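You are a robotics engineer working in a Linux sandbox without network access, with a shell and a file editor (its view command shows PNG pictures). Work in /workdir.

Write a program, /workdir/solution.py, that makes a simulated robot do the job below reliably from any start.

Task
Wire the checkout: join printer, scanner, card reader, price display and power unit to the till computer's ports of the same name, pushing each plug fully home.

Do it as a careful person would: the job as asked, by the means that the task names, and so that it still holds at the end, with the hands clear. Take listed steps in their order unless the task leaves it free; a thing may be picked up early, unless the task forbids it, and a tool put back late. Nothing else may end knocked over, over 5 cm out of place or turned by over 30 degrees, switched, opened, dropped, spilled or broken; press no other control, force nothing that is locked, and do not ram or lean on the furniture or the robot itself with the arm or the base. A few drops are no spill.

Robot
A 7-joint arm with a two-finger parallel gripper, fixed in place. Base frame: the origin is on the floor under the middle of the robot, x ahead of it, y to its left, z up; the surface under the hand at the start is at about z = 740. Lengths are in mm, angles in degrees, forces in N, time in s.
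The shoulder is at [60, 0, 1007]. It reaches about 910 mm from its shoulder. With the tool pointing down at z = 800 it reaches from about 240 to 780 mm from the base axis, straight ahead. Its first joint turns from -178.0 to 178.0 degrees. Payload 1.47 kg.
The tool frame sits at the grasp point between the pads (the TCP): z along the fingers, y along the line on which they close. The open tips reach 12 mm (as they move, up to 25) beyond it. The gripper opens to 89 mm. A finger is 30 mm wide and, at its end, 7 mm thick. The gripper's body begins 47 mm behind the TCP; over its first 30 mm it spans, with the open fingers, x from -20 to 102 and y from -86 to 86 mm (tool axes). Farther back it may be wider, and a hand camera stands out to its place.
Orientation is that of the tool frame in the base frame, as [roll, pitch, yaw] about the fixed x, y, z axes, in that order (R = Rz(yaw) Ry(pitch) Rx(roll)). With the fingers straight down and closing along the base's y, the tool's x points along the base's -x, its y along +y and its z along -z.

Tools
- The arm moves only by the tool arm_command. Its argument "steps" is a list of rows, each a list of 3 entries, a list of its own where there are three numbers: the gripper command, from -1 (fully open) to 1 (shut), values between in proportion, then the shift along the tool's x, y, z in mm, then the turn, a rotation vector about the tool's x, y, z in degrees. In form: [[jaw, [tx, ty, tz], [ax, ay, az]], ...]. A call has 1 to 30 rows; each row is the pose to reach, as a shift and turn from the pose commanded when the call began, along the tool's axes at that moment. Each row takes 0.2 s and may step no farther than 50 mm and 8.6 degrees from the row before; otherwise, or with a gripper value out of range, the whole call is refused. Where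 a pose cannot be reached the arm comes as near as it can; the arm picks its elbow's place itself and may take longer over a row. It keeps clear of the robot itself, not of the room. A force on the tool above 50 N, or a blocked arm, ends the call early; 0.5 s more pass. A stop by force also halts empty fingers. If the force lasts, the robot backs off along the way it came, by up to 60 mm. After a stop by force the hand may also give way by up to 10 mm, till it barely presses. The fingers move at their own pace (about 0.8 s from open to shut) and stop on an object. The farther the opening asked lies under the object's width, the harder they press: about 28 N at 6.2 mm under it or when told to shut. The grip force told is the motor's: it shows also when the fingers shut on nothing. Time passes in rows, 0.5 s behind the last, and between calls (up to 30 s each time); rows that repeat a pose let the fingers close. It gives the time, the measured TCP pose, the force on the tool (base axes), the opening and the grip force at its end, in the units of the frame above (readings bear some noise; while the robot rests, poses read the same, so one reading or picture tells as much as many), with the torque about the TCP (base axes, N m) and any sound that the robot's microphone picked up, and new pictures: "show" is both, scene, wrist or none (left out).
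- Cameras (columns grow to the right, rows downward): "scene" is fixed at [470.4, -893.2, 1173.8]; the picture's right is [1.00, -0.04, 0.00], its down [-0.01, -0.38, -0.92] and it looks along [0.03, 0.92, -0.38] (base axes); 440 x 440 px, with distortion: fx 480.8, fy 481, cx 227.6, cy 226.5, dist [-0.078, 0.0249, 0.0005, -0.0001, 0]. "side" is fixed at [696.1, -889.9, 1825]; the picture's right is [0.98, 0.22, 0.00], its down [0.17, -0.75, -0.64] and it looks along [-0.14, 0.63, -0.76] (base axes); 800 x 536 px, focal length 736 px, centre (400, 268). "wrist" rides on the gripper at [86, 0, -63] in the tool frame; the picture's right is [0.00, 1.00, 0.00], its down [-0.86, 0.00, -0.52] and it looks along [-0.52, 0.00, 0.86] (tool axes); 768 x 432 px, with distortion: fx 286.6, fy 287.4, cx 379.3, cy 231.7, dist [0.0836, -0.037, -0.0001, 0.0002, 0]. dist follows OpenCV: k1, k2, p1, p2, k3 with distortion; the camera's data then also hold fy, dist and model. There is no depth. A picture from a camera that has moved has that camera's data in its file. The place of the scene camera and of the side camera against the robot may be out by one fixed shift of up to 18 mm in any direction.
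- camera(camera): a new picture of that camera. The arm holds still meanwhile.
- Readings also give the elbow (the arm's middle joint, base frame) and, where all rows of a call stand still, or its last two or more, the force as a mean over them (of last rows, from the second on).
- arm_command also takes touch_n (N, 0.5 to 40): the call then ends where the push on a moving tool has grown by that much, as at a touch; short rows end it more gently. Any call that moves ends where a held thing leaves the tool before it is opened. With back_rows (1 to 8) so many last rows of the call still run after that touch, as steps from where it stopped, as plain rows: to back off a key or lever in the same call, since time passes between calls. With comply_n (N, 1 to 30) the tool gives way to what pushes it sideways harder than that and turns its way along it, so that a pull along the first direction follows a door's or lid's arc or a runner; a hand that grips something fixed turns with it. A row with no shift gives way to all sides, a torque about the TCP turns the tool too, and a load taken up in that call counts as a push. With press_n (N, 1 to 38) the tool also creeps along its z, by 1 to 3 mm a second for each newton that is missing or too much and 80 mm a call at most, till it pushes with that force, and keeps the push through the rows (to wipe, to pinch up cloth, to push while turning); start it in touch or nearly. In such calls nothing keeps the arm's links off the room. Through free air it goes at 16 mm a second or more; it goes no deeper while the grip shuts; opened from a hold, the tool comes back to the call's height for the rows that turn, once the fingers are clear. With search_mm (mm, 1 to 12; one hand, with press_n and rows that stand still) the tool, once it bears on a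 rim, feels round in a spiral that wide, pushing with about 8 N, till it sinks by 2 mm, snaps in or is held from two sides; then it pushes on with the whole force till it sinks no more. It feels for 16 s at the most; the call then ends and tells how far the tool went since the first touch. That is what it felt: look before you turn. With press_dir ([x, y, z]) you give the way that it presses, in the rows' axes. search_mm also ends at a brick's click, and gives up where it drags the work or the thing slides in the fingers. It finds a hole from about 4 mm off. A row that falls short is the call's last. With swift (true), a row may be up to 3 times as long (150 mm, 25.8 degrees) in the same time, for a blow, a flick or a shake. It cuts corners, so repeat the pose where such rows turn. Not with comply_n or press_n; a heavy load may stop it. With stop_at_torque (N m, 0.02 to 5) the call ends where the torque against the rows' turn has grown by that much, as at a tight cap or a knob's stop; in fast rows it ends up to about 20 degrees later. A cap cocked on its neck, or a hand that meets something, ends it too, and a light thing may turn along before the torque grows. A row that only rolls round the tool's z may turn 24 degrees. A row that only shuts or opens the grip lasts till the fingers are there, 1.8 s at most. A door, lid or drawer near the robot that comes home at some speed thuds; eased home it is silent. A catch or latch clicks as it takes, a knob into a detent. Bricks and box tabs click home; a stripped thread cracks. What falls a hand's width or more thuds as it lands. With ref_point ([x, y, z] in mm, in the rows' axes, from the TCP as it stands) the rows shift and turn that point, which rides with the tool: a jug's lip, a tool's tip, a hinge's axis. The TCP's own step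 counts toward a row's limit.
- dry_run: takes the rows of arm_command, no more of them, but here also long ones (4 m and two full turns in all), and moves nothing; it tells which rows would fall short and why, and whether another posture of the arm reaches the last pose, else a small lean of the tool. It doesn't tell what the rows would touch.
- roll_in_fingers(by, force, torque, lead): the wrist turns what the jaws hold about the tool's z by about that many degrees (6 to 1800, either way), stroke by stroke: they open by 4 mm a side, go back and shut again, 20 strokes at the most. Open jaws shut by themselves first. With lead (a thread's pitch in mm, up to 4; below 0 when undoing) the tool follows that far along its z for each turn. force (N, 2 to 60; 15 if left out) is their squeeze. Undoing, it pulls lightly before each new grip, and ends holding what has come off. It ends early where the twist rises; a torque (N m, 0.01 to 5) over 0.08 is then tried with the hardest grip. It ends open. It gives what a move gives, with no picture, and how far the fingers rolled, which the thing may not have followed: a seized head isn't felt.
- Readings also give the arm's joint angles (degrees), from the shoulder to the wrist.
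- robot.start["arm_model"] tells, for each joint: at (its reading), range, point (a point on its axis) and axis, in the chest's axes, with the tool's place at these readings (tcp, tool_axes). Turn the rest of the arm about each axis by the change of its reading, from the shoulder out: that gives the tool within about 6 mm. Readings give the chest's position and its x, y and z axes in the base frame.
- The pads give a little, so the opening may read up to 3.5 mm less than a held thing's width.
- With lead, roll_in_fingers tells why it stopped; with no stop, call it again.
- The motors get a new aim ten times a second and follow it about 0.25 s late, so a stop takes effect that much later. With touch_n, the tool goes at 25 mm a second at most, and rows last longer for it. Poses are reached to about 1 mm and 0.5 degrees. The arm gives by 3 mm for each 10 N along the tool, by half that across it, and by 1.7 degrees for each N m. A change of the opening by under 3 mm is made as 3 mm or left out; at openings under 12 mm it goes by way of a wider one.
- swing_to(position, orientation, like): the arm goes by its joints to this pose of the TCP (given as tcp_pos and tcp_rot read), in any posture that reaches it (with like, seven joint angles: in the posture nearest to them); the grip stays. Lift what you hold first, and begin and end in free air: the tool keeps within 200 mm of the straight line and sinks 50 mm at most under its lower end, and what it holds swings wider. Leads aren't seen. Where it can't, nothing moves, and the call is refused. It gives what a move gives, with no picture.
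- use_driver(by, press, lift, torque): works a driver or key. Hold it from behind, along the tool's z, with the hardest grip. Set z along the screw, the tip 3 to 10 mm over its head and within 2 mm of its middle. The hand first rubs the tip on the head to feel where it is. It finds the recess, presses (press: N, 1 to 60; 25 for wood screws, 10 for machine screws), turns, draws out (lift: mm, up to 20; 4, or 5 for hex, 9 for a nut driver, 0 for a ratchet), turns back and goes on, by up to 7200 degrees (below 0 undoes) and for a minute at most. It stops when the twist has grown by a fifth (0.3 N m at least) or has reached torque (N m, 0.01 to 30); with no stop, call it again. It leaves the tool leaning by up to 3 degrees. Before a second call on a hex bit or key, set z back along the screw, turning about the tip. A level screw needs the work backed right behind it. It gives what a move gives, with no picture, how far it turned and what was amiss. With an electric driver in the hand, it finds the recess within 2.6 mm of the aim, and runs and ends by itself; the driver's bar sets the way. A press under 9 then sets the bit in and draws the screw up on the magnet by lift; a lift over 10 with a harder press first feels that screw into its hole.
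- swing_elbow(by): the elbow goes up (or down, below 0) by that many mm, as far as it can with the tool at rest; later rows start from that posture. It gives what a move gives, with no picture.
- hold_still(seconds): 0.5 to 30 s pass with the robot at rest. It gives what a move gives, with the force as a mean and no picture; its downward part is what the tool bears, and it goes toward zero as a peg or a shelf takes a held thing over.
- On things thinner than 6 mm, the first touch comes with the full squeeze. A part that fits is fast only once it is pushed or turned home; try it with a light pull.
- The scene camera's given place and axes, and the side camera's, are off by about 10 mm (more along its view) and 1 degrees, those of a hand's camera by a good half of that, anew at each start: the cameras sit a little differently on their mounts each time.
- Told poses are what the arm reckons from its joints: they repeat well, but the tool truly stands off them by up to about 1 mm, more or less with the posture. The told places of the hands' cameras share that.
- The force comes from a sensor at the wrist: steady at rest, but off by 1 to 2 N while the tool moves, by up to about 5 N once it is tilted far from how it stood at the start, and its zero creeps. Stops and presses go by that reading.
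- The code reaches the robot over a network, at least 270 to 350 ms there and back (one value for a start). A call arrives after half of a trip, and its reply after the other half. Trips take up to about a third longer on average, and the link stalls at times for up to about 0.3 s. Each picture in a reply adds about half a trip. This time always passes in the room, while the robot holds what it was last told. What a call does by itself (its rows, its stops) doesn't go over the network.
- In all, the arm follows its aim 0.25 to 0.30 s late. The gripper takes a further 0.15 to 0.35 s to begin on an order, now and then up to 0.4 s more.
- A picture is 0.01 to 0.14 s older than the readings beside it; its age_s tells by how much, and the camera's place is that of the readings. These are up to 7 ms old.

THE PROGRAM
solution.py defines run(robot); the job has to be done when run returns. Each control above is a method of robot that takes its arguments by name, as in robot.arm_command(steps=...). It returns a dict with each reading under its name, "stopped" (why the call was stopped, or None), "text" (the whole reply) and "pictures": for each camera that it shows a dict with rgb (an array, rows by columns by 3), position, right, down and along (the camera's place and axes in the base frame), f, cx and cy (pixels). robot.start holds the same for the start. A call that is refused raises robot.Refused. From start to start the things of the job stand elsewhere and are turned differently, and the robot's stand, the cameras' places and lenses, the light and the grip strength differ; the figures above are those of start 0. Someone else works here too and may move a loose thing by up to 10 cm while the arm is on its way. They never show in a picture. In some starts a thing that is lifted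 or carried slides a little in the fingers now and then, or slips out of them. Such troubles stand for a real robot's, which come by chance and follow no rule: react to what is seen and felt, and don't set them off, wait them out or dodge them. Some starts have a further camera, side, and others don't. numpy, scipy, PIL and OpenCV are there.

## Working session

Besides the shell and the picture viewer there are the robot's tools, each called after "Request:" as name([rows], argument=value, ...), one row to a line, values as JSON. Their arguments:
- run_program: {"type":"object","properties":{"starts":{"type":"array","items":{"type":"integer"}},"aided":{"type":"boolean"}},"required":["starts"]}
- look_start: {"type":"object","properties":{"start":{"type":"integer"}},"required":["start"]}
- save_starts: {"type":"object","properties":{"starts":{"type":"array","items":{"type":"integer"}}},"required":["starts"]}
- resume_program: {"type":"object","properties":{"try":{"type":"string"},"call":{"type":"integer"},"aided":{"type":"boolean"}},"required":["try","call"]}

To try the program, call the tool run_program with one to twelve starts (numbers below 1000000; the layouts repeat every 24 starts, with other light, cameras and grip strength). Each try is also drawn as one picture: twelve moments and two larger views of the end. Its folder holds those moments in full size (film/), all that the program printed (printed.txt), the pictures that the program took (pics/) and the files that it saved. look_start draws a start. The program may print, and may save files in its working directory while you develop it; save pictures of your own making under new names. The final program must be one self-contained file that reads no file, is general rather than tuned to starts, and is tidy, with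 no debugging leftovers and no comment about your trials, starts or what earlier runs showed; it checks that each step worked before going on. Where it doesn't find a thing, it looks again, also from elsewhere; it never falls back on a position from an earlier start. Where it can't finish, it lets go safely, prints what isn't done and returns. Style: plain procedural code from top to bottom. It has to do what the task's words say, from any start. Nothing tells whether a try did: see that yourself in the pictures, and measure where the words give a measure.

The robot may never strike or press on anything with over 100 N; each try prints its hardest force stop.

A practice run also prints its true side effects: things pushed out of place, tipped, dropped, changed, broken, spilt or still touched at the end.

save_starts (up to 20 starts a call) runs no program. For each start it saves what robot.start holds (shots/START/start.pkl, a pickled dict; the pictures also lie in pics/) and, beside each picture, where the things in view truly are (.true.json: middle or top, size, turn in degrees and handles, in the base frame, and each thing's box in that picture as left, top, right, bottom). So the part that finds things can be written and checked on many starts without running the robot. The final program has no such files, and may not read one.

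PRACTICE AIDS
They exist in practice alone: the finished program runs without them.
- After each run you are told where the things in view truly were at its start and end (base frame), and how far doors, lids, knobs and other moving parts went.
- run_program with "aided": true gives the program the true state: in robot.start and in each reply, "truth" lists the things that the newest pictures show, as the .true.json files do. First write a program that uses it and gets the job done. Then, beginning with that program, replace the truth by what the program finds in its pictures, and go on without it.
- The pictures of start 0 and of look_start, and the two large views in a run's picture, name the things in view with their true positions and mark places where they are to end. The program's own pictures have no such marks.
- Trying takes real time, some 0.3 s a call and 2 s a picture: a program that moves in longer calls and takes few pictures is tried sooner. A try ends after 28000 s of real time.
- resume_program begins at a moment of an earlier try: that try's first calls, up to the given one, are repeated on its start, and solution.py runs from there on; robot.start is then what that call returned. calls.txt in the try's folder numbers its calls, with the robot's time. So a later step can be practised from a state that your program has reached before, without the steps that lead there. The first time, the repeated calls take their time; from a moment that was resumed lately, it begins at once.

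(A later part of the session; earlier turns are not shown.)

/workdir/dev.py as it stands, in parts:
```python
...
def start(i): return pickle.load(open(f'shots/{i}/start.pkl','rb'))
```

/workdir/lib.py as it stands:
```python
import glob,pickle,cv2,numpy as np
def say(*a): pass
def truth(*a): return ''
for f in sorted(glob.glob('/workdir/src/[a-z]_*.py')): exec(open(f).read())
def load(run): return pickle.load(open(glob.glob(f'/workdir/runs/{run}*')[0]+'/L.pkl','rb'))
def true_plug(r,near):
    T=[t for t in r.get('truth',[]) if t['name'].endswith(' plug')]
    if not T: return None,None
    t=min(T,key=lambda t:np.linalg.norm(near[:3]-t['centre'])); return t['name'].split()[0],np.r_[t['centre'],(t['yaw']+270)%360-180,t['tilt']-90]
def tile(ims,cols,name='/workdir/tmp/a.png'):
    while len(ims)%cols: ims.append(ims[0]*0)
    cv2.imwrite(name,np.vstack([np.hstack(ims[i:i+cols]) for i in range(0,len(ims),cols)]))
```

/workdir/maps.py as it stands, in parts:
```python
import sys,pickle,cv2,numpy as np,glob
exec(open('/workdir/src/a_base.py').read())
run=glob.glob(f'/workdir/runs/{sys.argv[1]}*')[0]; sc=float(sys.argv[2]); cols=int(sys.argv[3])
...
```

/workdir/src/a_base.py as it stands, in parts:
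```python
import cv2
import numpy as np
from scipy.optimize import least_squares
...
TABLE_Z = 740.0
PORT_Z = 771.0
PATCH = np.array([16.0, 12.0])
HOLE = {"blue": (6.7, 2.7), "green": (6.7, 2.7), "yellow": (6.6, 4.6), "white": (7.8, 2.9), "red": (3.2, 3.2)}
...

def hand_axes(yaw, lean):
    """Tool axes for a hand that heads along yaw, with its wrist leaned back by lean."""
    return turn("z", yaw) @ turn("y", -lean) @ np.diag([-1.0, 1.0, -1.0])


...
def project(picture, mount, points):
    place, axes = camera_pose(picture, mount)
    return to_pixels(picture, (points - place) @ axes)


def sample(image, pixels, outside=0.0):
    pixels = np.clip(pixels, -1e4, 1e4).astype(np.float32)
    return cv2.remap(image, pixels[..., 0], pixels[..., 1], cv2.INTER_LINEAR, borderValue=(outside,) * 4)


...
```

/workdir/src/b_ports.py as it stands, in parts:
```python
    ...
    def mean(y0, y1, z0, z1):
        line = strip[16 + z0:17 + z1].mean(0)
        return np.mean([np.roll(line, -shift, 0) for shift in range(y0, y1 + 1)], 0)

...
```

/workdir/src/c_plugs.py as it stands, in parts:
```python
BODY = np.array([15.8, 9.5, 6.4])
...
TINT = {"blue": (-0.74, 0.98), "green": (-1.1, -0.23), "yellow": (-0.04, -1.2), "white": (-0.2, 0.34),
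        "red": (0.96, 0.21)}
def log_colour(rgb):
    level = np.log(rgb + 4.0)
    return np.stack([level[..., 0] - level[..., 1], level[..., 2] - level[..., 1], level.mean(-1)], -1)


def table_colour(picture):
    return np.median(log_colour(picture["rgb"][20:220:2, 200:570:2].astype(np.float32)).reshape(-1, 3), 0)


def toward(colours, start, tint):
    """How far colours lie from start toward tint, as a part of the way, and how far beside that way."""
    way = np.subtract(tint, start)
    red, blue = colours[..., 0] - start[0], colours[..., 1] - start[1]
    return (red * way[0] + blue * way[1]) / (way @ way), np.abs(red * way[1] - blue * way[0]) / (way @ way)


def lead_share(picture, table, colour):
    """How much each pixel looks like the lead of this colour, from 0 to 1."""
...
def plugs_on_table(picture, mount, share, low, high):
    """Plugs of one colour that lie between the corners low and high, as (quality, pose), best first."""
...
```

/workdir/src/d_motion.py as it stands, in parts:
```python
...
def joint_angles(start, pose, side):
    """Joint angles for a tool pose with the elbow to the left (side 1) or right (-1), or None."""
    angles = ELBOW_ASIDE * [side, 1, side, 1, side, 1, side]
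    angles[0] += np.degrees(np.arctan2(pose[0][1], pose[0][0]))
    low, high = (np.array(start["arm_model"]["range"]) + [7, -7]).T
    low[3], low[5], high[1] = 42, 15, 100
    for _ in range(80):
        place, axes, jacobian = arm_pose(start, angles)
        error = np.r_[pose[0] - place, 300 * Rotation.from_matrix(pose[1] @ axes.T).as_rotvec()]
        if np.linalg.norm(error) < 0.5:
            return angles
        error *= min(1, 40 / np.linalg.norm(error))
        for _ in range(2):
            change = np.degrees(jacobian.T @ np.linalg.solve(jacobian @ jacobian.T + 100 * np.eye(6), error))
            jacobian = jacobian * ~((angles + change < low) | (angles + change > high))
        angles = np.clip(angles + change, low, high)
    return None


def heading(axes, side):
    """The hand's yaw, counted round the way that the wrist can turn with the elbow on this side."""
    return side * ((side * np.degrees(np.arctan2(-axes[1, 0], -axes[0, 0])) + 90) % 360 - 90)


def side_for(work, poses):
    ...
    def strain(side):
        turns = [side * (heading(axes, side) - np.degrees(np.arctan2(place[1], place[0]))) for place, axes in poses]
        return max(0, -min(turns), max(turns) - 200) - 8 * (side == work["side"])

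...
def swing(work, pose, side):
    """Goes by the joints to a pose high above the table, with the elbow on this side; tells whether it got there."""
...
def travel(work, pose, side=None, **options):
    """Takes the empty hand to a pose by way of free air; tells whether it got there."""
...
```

View /workdir/tmp/a.png

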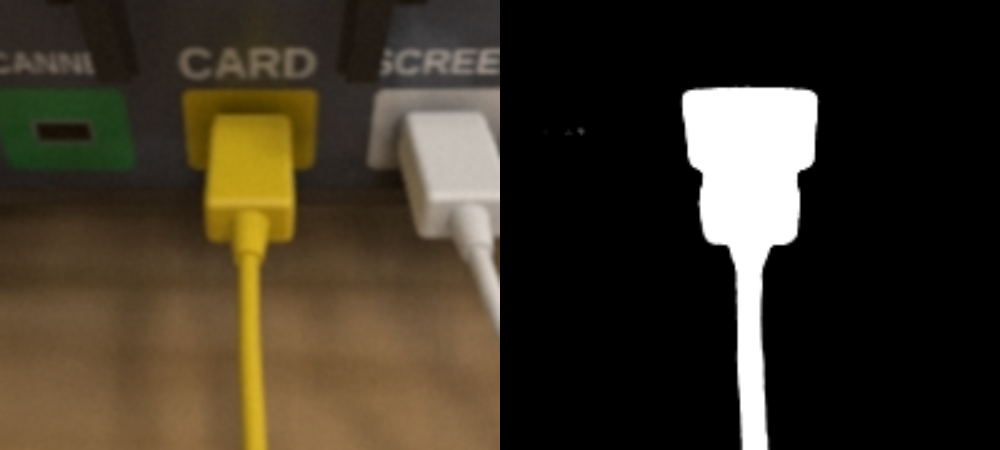

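```bash
cd /workdir && cat > src/f_table.py <<'E'


CELL = 2.0


def seat_of(port, out=0.0):
    """Middle of a plug that is home in this port, or that much further out."""
    return port["place"] - [BODY[0] + out, 0, 0]


def ports_of(work, colour):
    return [port for port in work["ports"] if port["colour"] == colour]


def open_ports(work, colour):
    return [port for port in ports_of(work, colour) if not port["done"]]


def share_in(work, picture, colour):
    return lead_share(picture, work["table_colour"], colour)


def table_rgb(work, picture, points):
    """The picture's colours at these places, just above the table."""
    image = cv2.GaussianBlur(picture["rgb"].astype(np.float32), (0, 0), 0.6)
    return sample(image, project(picture, work["mount"], np.insert(points, 2, TABLE_Z + 3, axis=-1)))


def covered_points(work, picture, low, high):
    """Points of the table between the corners low and high, by the lead that covers them; "other" is any bulky thing."""
    points = np.stack(np.meshgrid(np.arange(low[0], high[0], CELL), np.arange(low[1], high[1], CELL), indexing="ij"), -1)
    rgb = table_rgb(work, picture, points)
    colours, in_view = log_colour(rgb) - work["table_colour"], rgb.min(-1) > 0
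    lighter = colours[..., 2] - cv2.blur(colours[..., 2], (21, 21))
    strange = (np.linalg.norm(colours[..., :2], axis=-1) > 0.3) & in_view
    covered = {"other": points[cv2.morphologyEx(strange.astype(np.uint8), cv2.MORPH_OPEN, np.ones((17, 17))) > 0]}
    for colour in HOLE:
        along, aside = toward(colours, (0, 0), TINT[colour])
        tinted = (along > (0.55 if colour == "white" else 0.25)) & (aside < 0.38 * along) & in_view
        if colour in ("white", "blue"):
            tinted &= lighter > 0.1 if colour == "white" else (lighter < 0) | (along > 0.6)
        covered[colour] = points[tinted]
    return covered


def longest_run(points):
    """Those of the points that hang together like a lead: long, thin and broken by short gaps only."""
    if len(points) < 20:
        return points[:0]
    cells = tuple(np.round((points - points.min(0)) / CELL).astype(int).T + 10)
    image = np.zeros(np.max(cells, 1) + 11, np.float32)
    image[cells] = 1
    image[cv2.dilate(cv2.blur(image, (25, 25)), np.ones((45, 45))) > 0.6] = 0
    image[cv2.blur(image, (5, 5)) < 0.14] = 0
    _, labels, boxes, _ = cv2.connectedComponentsWithStats(cv2.dilate(image.astype(np.uint8), np.ones((13, 13))))
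    lengths = np.hypot(boxes[:, 2], boxes[:, 3]) * (np.arange(len(boxes)) > 0)
    return points[(lengths[labels[cells]] > max(0.3 * lengths.max(), 30)) & (image[cells] > 0)]


def line_through(points):
    return points.mean(0), np.linalg.svd(points - points.mean(0), full_matrices=False)[2][0]


def crossings(first, second):
    """Where two cords cross, each as the place and the two directions."""
    found = []
    close = first[cKDTree(second).query(first)[0] < 6] if len(second) else first[:0]
    while len(close):
        place, close = close[0], close[np.linalg.norm(close - close[0], axis=1) > 10]
        for radius in (18, 14, 14):
            parts = [cord[np.linalg.norm(cord - place, axis=1) < radius] for cord in (first, second)]
            if min(map(len, parts)) < 8:
                break
            (a, a_way), (b, b_way) = map(line_through, parts)
            if abs(a_way @ b_way) > 0.98:
                break
            place = a + a_way * np.linalg.solve(np.c_[a_way, b_way], b - a)[0]
        else:
            runs = [(part - place) @ way for part, way in zip(parts, (a_way, b_way))]
            if all(run.min() < -7 and run.max() > 7 for run in runs) and all(np.linalg.norm(place - old[0]) > 10 for old in found):
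                found.append((place, a_way, b_way))
    return found


def first_on_top(work, picture, place, first_way, second_way):
    """Whether the colour at a crossing is that of the first cord."""
    steps = np.array([0, -13, -11, -9, 9, 11, 13])[:, None]
    rgb = table_rgb(work, picture, place + np.array([steps * first_way, steps * second_way]))
    unlike = np.linalg.norm(np.median(rgb[:, 1:], 1) - rgb[0, 0], axis=1)
    return unlike[0] < unlike[1]


def loose_plugs(work, picture, colour, low, high):
    """Plugs of this colour that the picture shows on the table, as (quality, pose)."""
    seats = [project(picture, work["mount"], seat_of(port)) for port in ports_of(work, colour) if port["done"]]
    return [(quality, pose) for quality, pose in plugs_on_table(picture, work["mount"], share_in(work, picture, colour), low, high)
            if quality > 1.5 and all(np.linalg.norm(project(picture, work["mount"], pose[:3]) - seat) > 9 for seat in seats)]


def table_pictures(work, aside):
    """Pictures from above that cover the table between them, each with the corners of its part."""
    right, left = work["ports"][0]["place"][1] - 150, work["ports"][-1]["place"][1] + 200
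    middle, front = (right + left) / 2 - 15, work["face_x"] - 12
    split = front - 330
    parts = [(middle - 210, -1, (split, right), (front, middle)), (middle, -15, (TABLE_EDGE_X, right), (split, left)),
             (middle + 210, -1, (split, middle), (front, left))]
    views = []
    for y, lean, low, high in parts[::1 if work["aim"][0][1] < middle else -1]:
        axes = hand_axes(0, lean)
        eye = np.array([front - 318 + 0.4 * abs(aside), y + aside, TABLE_Z + 420 - 0.5 * abs(aside)])
        pose = eye - axes @ work["camera_in_hand"], axes
        if swing(work, pose, work["side"]) or swing(work, pose, -work["side"]) or travel(work, pose):
            views.append((work["robot"].camera(camera="wrist")["pictures"]["wrist"], np.array(low), np.array(high)))
    return views


def read_table(work, views):
    """For each lead, the points that it covers, its loose plugs and the leads that lie on it."""
    work.setdefault("table_colour", table_colour(views[0][0]))
    parts = [covered_points(work, *view) for view in views]
    work["things"] = np.vstack([part["other"] for part in parts])
    leads = {}
    for colour in HOLE:
        found, plugs = [], []
        for picture, low, high in views if open_ports(work, colour) else []:
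            found += loose_plugs(work, picture, colour, low - [30, 60], np.minimum(high + 60, [work["face_x"] - 12, np.inf]))
        cord = longest_run(np.vstack([part[colour] for part in parts]))
        for _, pose in sorted(found, key=lambda plug: -plug[0]):
            on_cord = np.sum(np.linalg.norm(cord - pose[:2], axis=1) < 60) > 10
            if on_cord and len(plugs) < len(open_ports(work, colour)) and all(np.linalg.norm(pose[:2] - other[:2]) > 18 for other in plugs):
                plugs.append(pose)
        leads[colour] = {"cord": cord, "plugs": plugs, "under": []}
    for first, second in combinations(HOLE, 2):
        for crossing in crossings(leads[first]["cord"], leads[second]["cord"]):
            picture = min(views, key=lambda view: np.linalg.norm(np.clip(crossing[0], view[1], view[2]) - crossing[0]))[0]
            top, bottom = (first, second) if first_on_top(work, picture, *crossing) else (second, first)
            leads[bottom]["under"].append(top)
    return leads


def distance_to(groups, points):
    """How far each point is from the nearest one in these groups of points."""
    return cKDTree(np.vstack([np.full(2, -1000.0)] + list(groups))).query(points)[0]


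def plug_points(lead):
    return [plug[:2] + np.outer([-10, 5, BODY[0] + 9], direction(plug[3])) for plug in lead["plugs"]]


def clutter(work, leads, colour):
    """The groups of points that other leads and things cover."""
    others = [lead for name, lead in leads.items() if name != colour]
    return [work["things"]] + [lead["cord"] for lead in others] + [points for lead in others for points in plug_points(lead)]
E
python3 - <<'E'
def sub(f,a,b):
    s=open(f).read(); assert s.count(a)==1,(f,a,s.count(a)); open(f,'w').write(s.replace(a,b))
f='/workdir/src/a_base.py'
sub(f,'import cv2\n','from itertools import combinations\n\nimport cv2\n')
sub(f,'PORT_Z = 771.0\n','TABLE_EDGE_X = 205.0\nPORT_Z = 771.0\n')
sub(f,'def hand_axes(','''def direction(yaw):
    return np.stack([np.cos(np.radians(yaw)), np.sin(np.radians(yaw))], -1)


def yaw_of(way):
    return np.degrees(np.arctan2(way[..., 1], way[..., 0]))


def nearest_turn(yaw, reference):
    """The same direction as yaw, within half a turn of reference."""
    return reference + (yaw - reference + 180) % 360 - 180


def hand_axes(''')
f='/workdir/src/d_motion.py'
sub(f,'''    return side * ((side * np.degrees(np.arctan2(-axes[1, 0], -axes[0, 0])) + 90) % 360 - 90)''','''    return nearest_turn(yaw_of(-axes[:, 0]), 90 * side)''')
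sub(f,'np.degrees(np.arctan2(place[1], place[0])))','yaw_of(place))')
sub(f,'np.degrees(np.arctan2(pose[0][1], pose[0][0]))','yaw_of(pose[0])')
sub(f,'low[3], low[5], high[1] = 42, 15, 100','low[3], low[5], high[1], high[3] = 42, 15, 100, 160')
E
cat > t_over.py <<'E'
from lib import *
import sys
ims=[]
for run,step in [a.split(':') for a in sys.argv[1:]]:
    L,W,S,_=load(run); n,w,_=S[int(step)-1]
    pics=[r['pictures']['wrist'] for _,_,r in L[n-5:n] if 'wrist' in r.get('pictures',{}) and r['pictures']['wrist']['position'][2]>1000][-2:]
    pics.sort(key=lambda p:p['position'][1]); mid=np.mean([p['position'][1] for p in pics])
    r,l=w['ports'][0]['place'][1]-150,w['ports'][-1]['place'][1]+200
    views=[(pics[0],np.array([300,r]),np.array([700,mid])),(pics[1],np.array([300,mid]),np.array([700,l]))]
    leads=read_table(w,views)
    print(run,step,{c:l['under'] for c,l in leads.items() if l['under']},[len(l['plugs']) for l in leads.values()],len(w['things']),w['things'].min(0) if len(w['things']) else '',w['things'].max(0) if len(w['things']) else '')
E
python3 t_over.py 014_start{0,5,6,8,13,20}:2 013_start{0,6,13,20}:2 013_start20:{3,9,13} 014_start13:{3,9,21,28} 014_start20:{20,10}
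python3 -c "
from lib import *
import pickle
st=pickle.load(open('shots/0/start.pkl','rb'))
for y in (0,100,200):
  print(y,[min(x for x in range(180,480,10) if joint_angles(st,(np.array([x,y,z]),hand_axes(yaw,lean)),1) is not None) for yaw,lean,z in ((90,0,765),(90,0,915),(0,15,770),(0,15,810),(0,0,770),(90,15,770))])
"
```

```text
014_start0 2 {'yellow': ['green', 'red']} [2, 2, 2, 2, 2] 1063 [ 476.         -570.06238077] [676.  -37.4]
014_start5 2 {'yellow': ['blue']} [2, 2, 2, 2, 2] 838 [ 474.         -371.83647769] [656.         140.16352231]
014_start6 2 {'red': ['green']} [2, 2, 2, 2, 2] 654 [ 486.        -570.6115783] [698.        -58.6115783]
014_start8 2 {} [2, 2, 2, 2, 2] 579 [ 488.         -572.14168605] [ 554.         -538.14168605]
014_start13 2 {'yellow': ['red'], 'red': ['green', 'yellow']} [2, 2, 2, 2, 2] 544 [ 486.         -571.73917796] [ 552.         -539.73917796]
014_start20 2 {'red': ['yellow']} [2, 2, 2, 2, 2] 585 [ 486.         -571.82547665] [ 552.         -537.82547665]
013_start0 2 {'yellow': ['green', 'red']} [2, 2, 2, 2, 2] 746 [ 488.         -570.70719434] [674. -40.]
013_start6 2 {'red': ['green']} [2, 2, 2, 2, 2] 620 [ 488.         -571.01474287] [698.         -59.01474287]
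013_start13 2 {'yellow': ['red'], 'red': ['green', 'yellow']} [2, 2, 2, 2, 2] 556 [ 486.         -571.97562898] [ 552.         -539.97562898]
013_start20 2 {'red': ['yellow']} [2, 2, 2, 2, 2] 685 [ 476.         -571.67130153] [ 554.         -537.67130153]
013_start20 3 {'red': ['yellow']} [2, 2, 2, 2, 2] 575 [ 488.         -571.67130153] [ 554.         -537.67130153]
013_start20 9 {'red': ['yellow']} [2, 2, 2, 2, 2] 553 [ 486.         -571.67130153] [ 552.         -539.67130153]
013_start20 13 {'green': ['white'], 'yellow': ['blue', 'blue'], 'red': ['yellow']} [2, 2, 2, 2, 2] 536 [ 488.         -571.67130153] [ 552.         -539.67130153]
014_start13 3 {'yellow': ['red'], 'red': ['green']} [2, 2, 2, 2, 2] 647 [ 474.         -571.73917796] [ 552.         -539.73917796]
014_start13 9 {'yellow': ['green', 'green']} [0, 2, 2, 0, 0] 568 [ 486.         -571.73917796] [ 554.         -539.73917796]
014_start13 21 {'blue': ['green'], 'green': ['yellow'], 'yellow': ['red'], 'red': ['yellow']} [0, 2, 2, 0, 1] 655 [ 476.         -571.73917796] [ 554.         -539.73917796]
014_start13 28 {'blue': ['green'], 'green': ['yellow'], 'yellow': ['green', 'red'], 'red': ['yellow']} [0, 1, 2, 0, 1] 541 [ 486.         -571.73917796] [ 552.         -539.73917796]
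014_start20 20 {'blue': ['green'], 'white': ['yellow', 'yellow', 'red'], 'red': ['yellow']} [0, 0, 2, 0, 0] 704 [ 474.         -571.82547665] [ 554.         -537.82547665]
014_start20 10 {'blue': ['green'], 'red': ['yellow', 'yellow']} [0, 0, 2, 2, 2] 557 [ 484.         -571.82547665] [ 550.         -539.82547665]
0 [340, 280, 400, 400, 340, 340]
100 [320, 250, 380, 380, 320, 340]
200 [260, 180, 330, 340, 280, 310]
```

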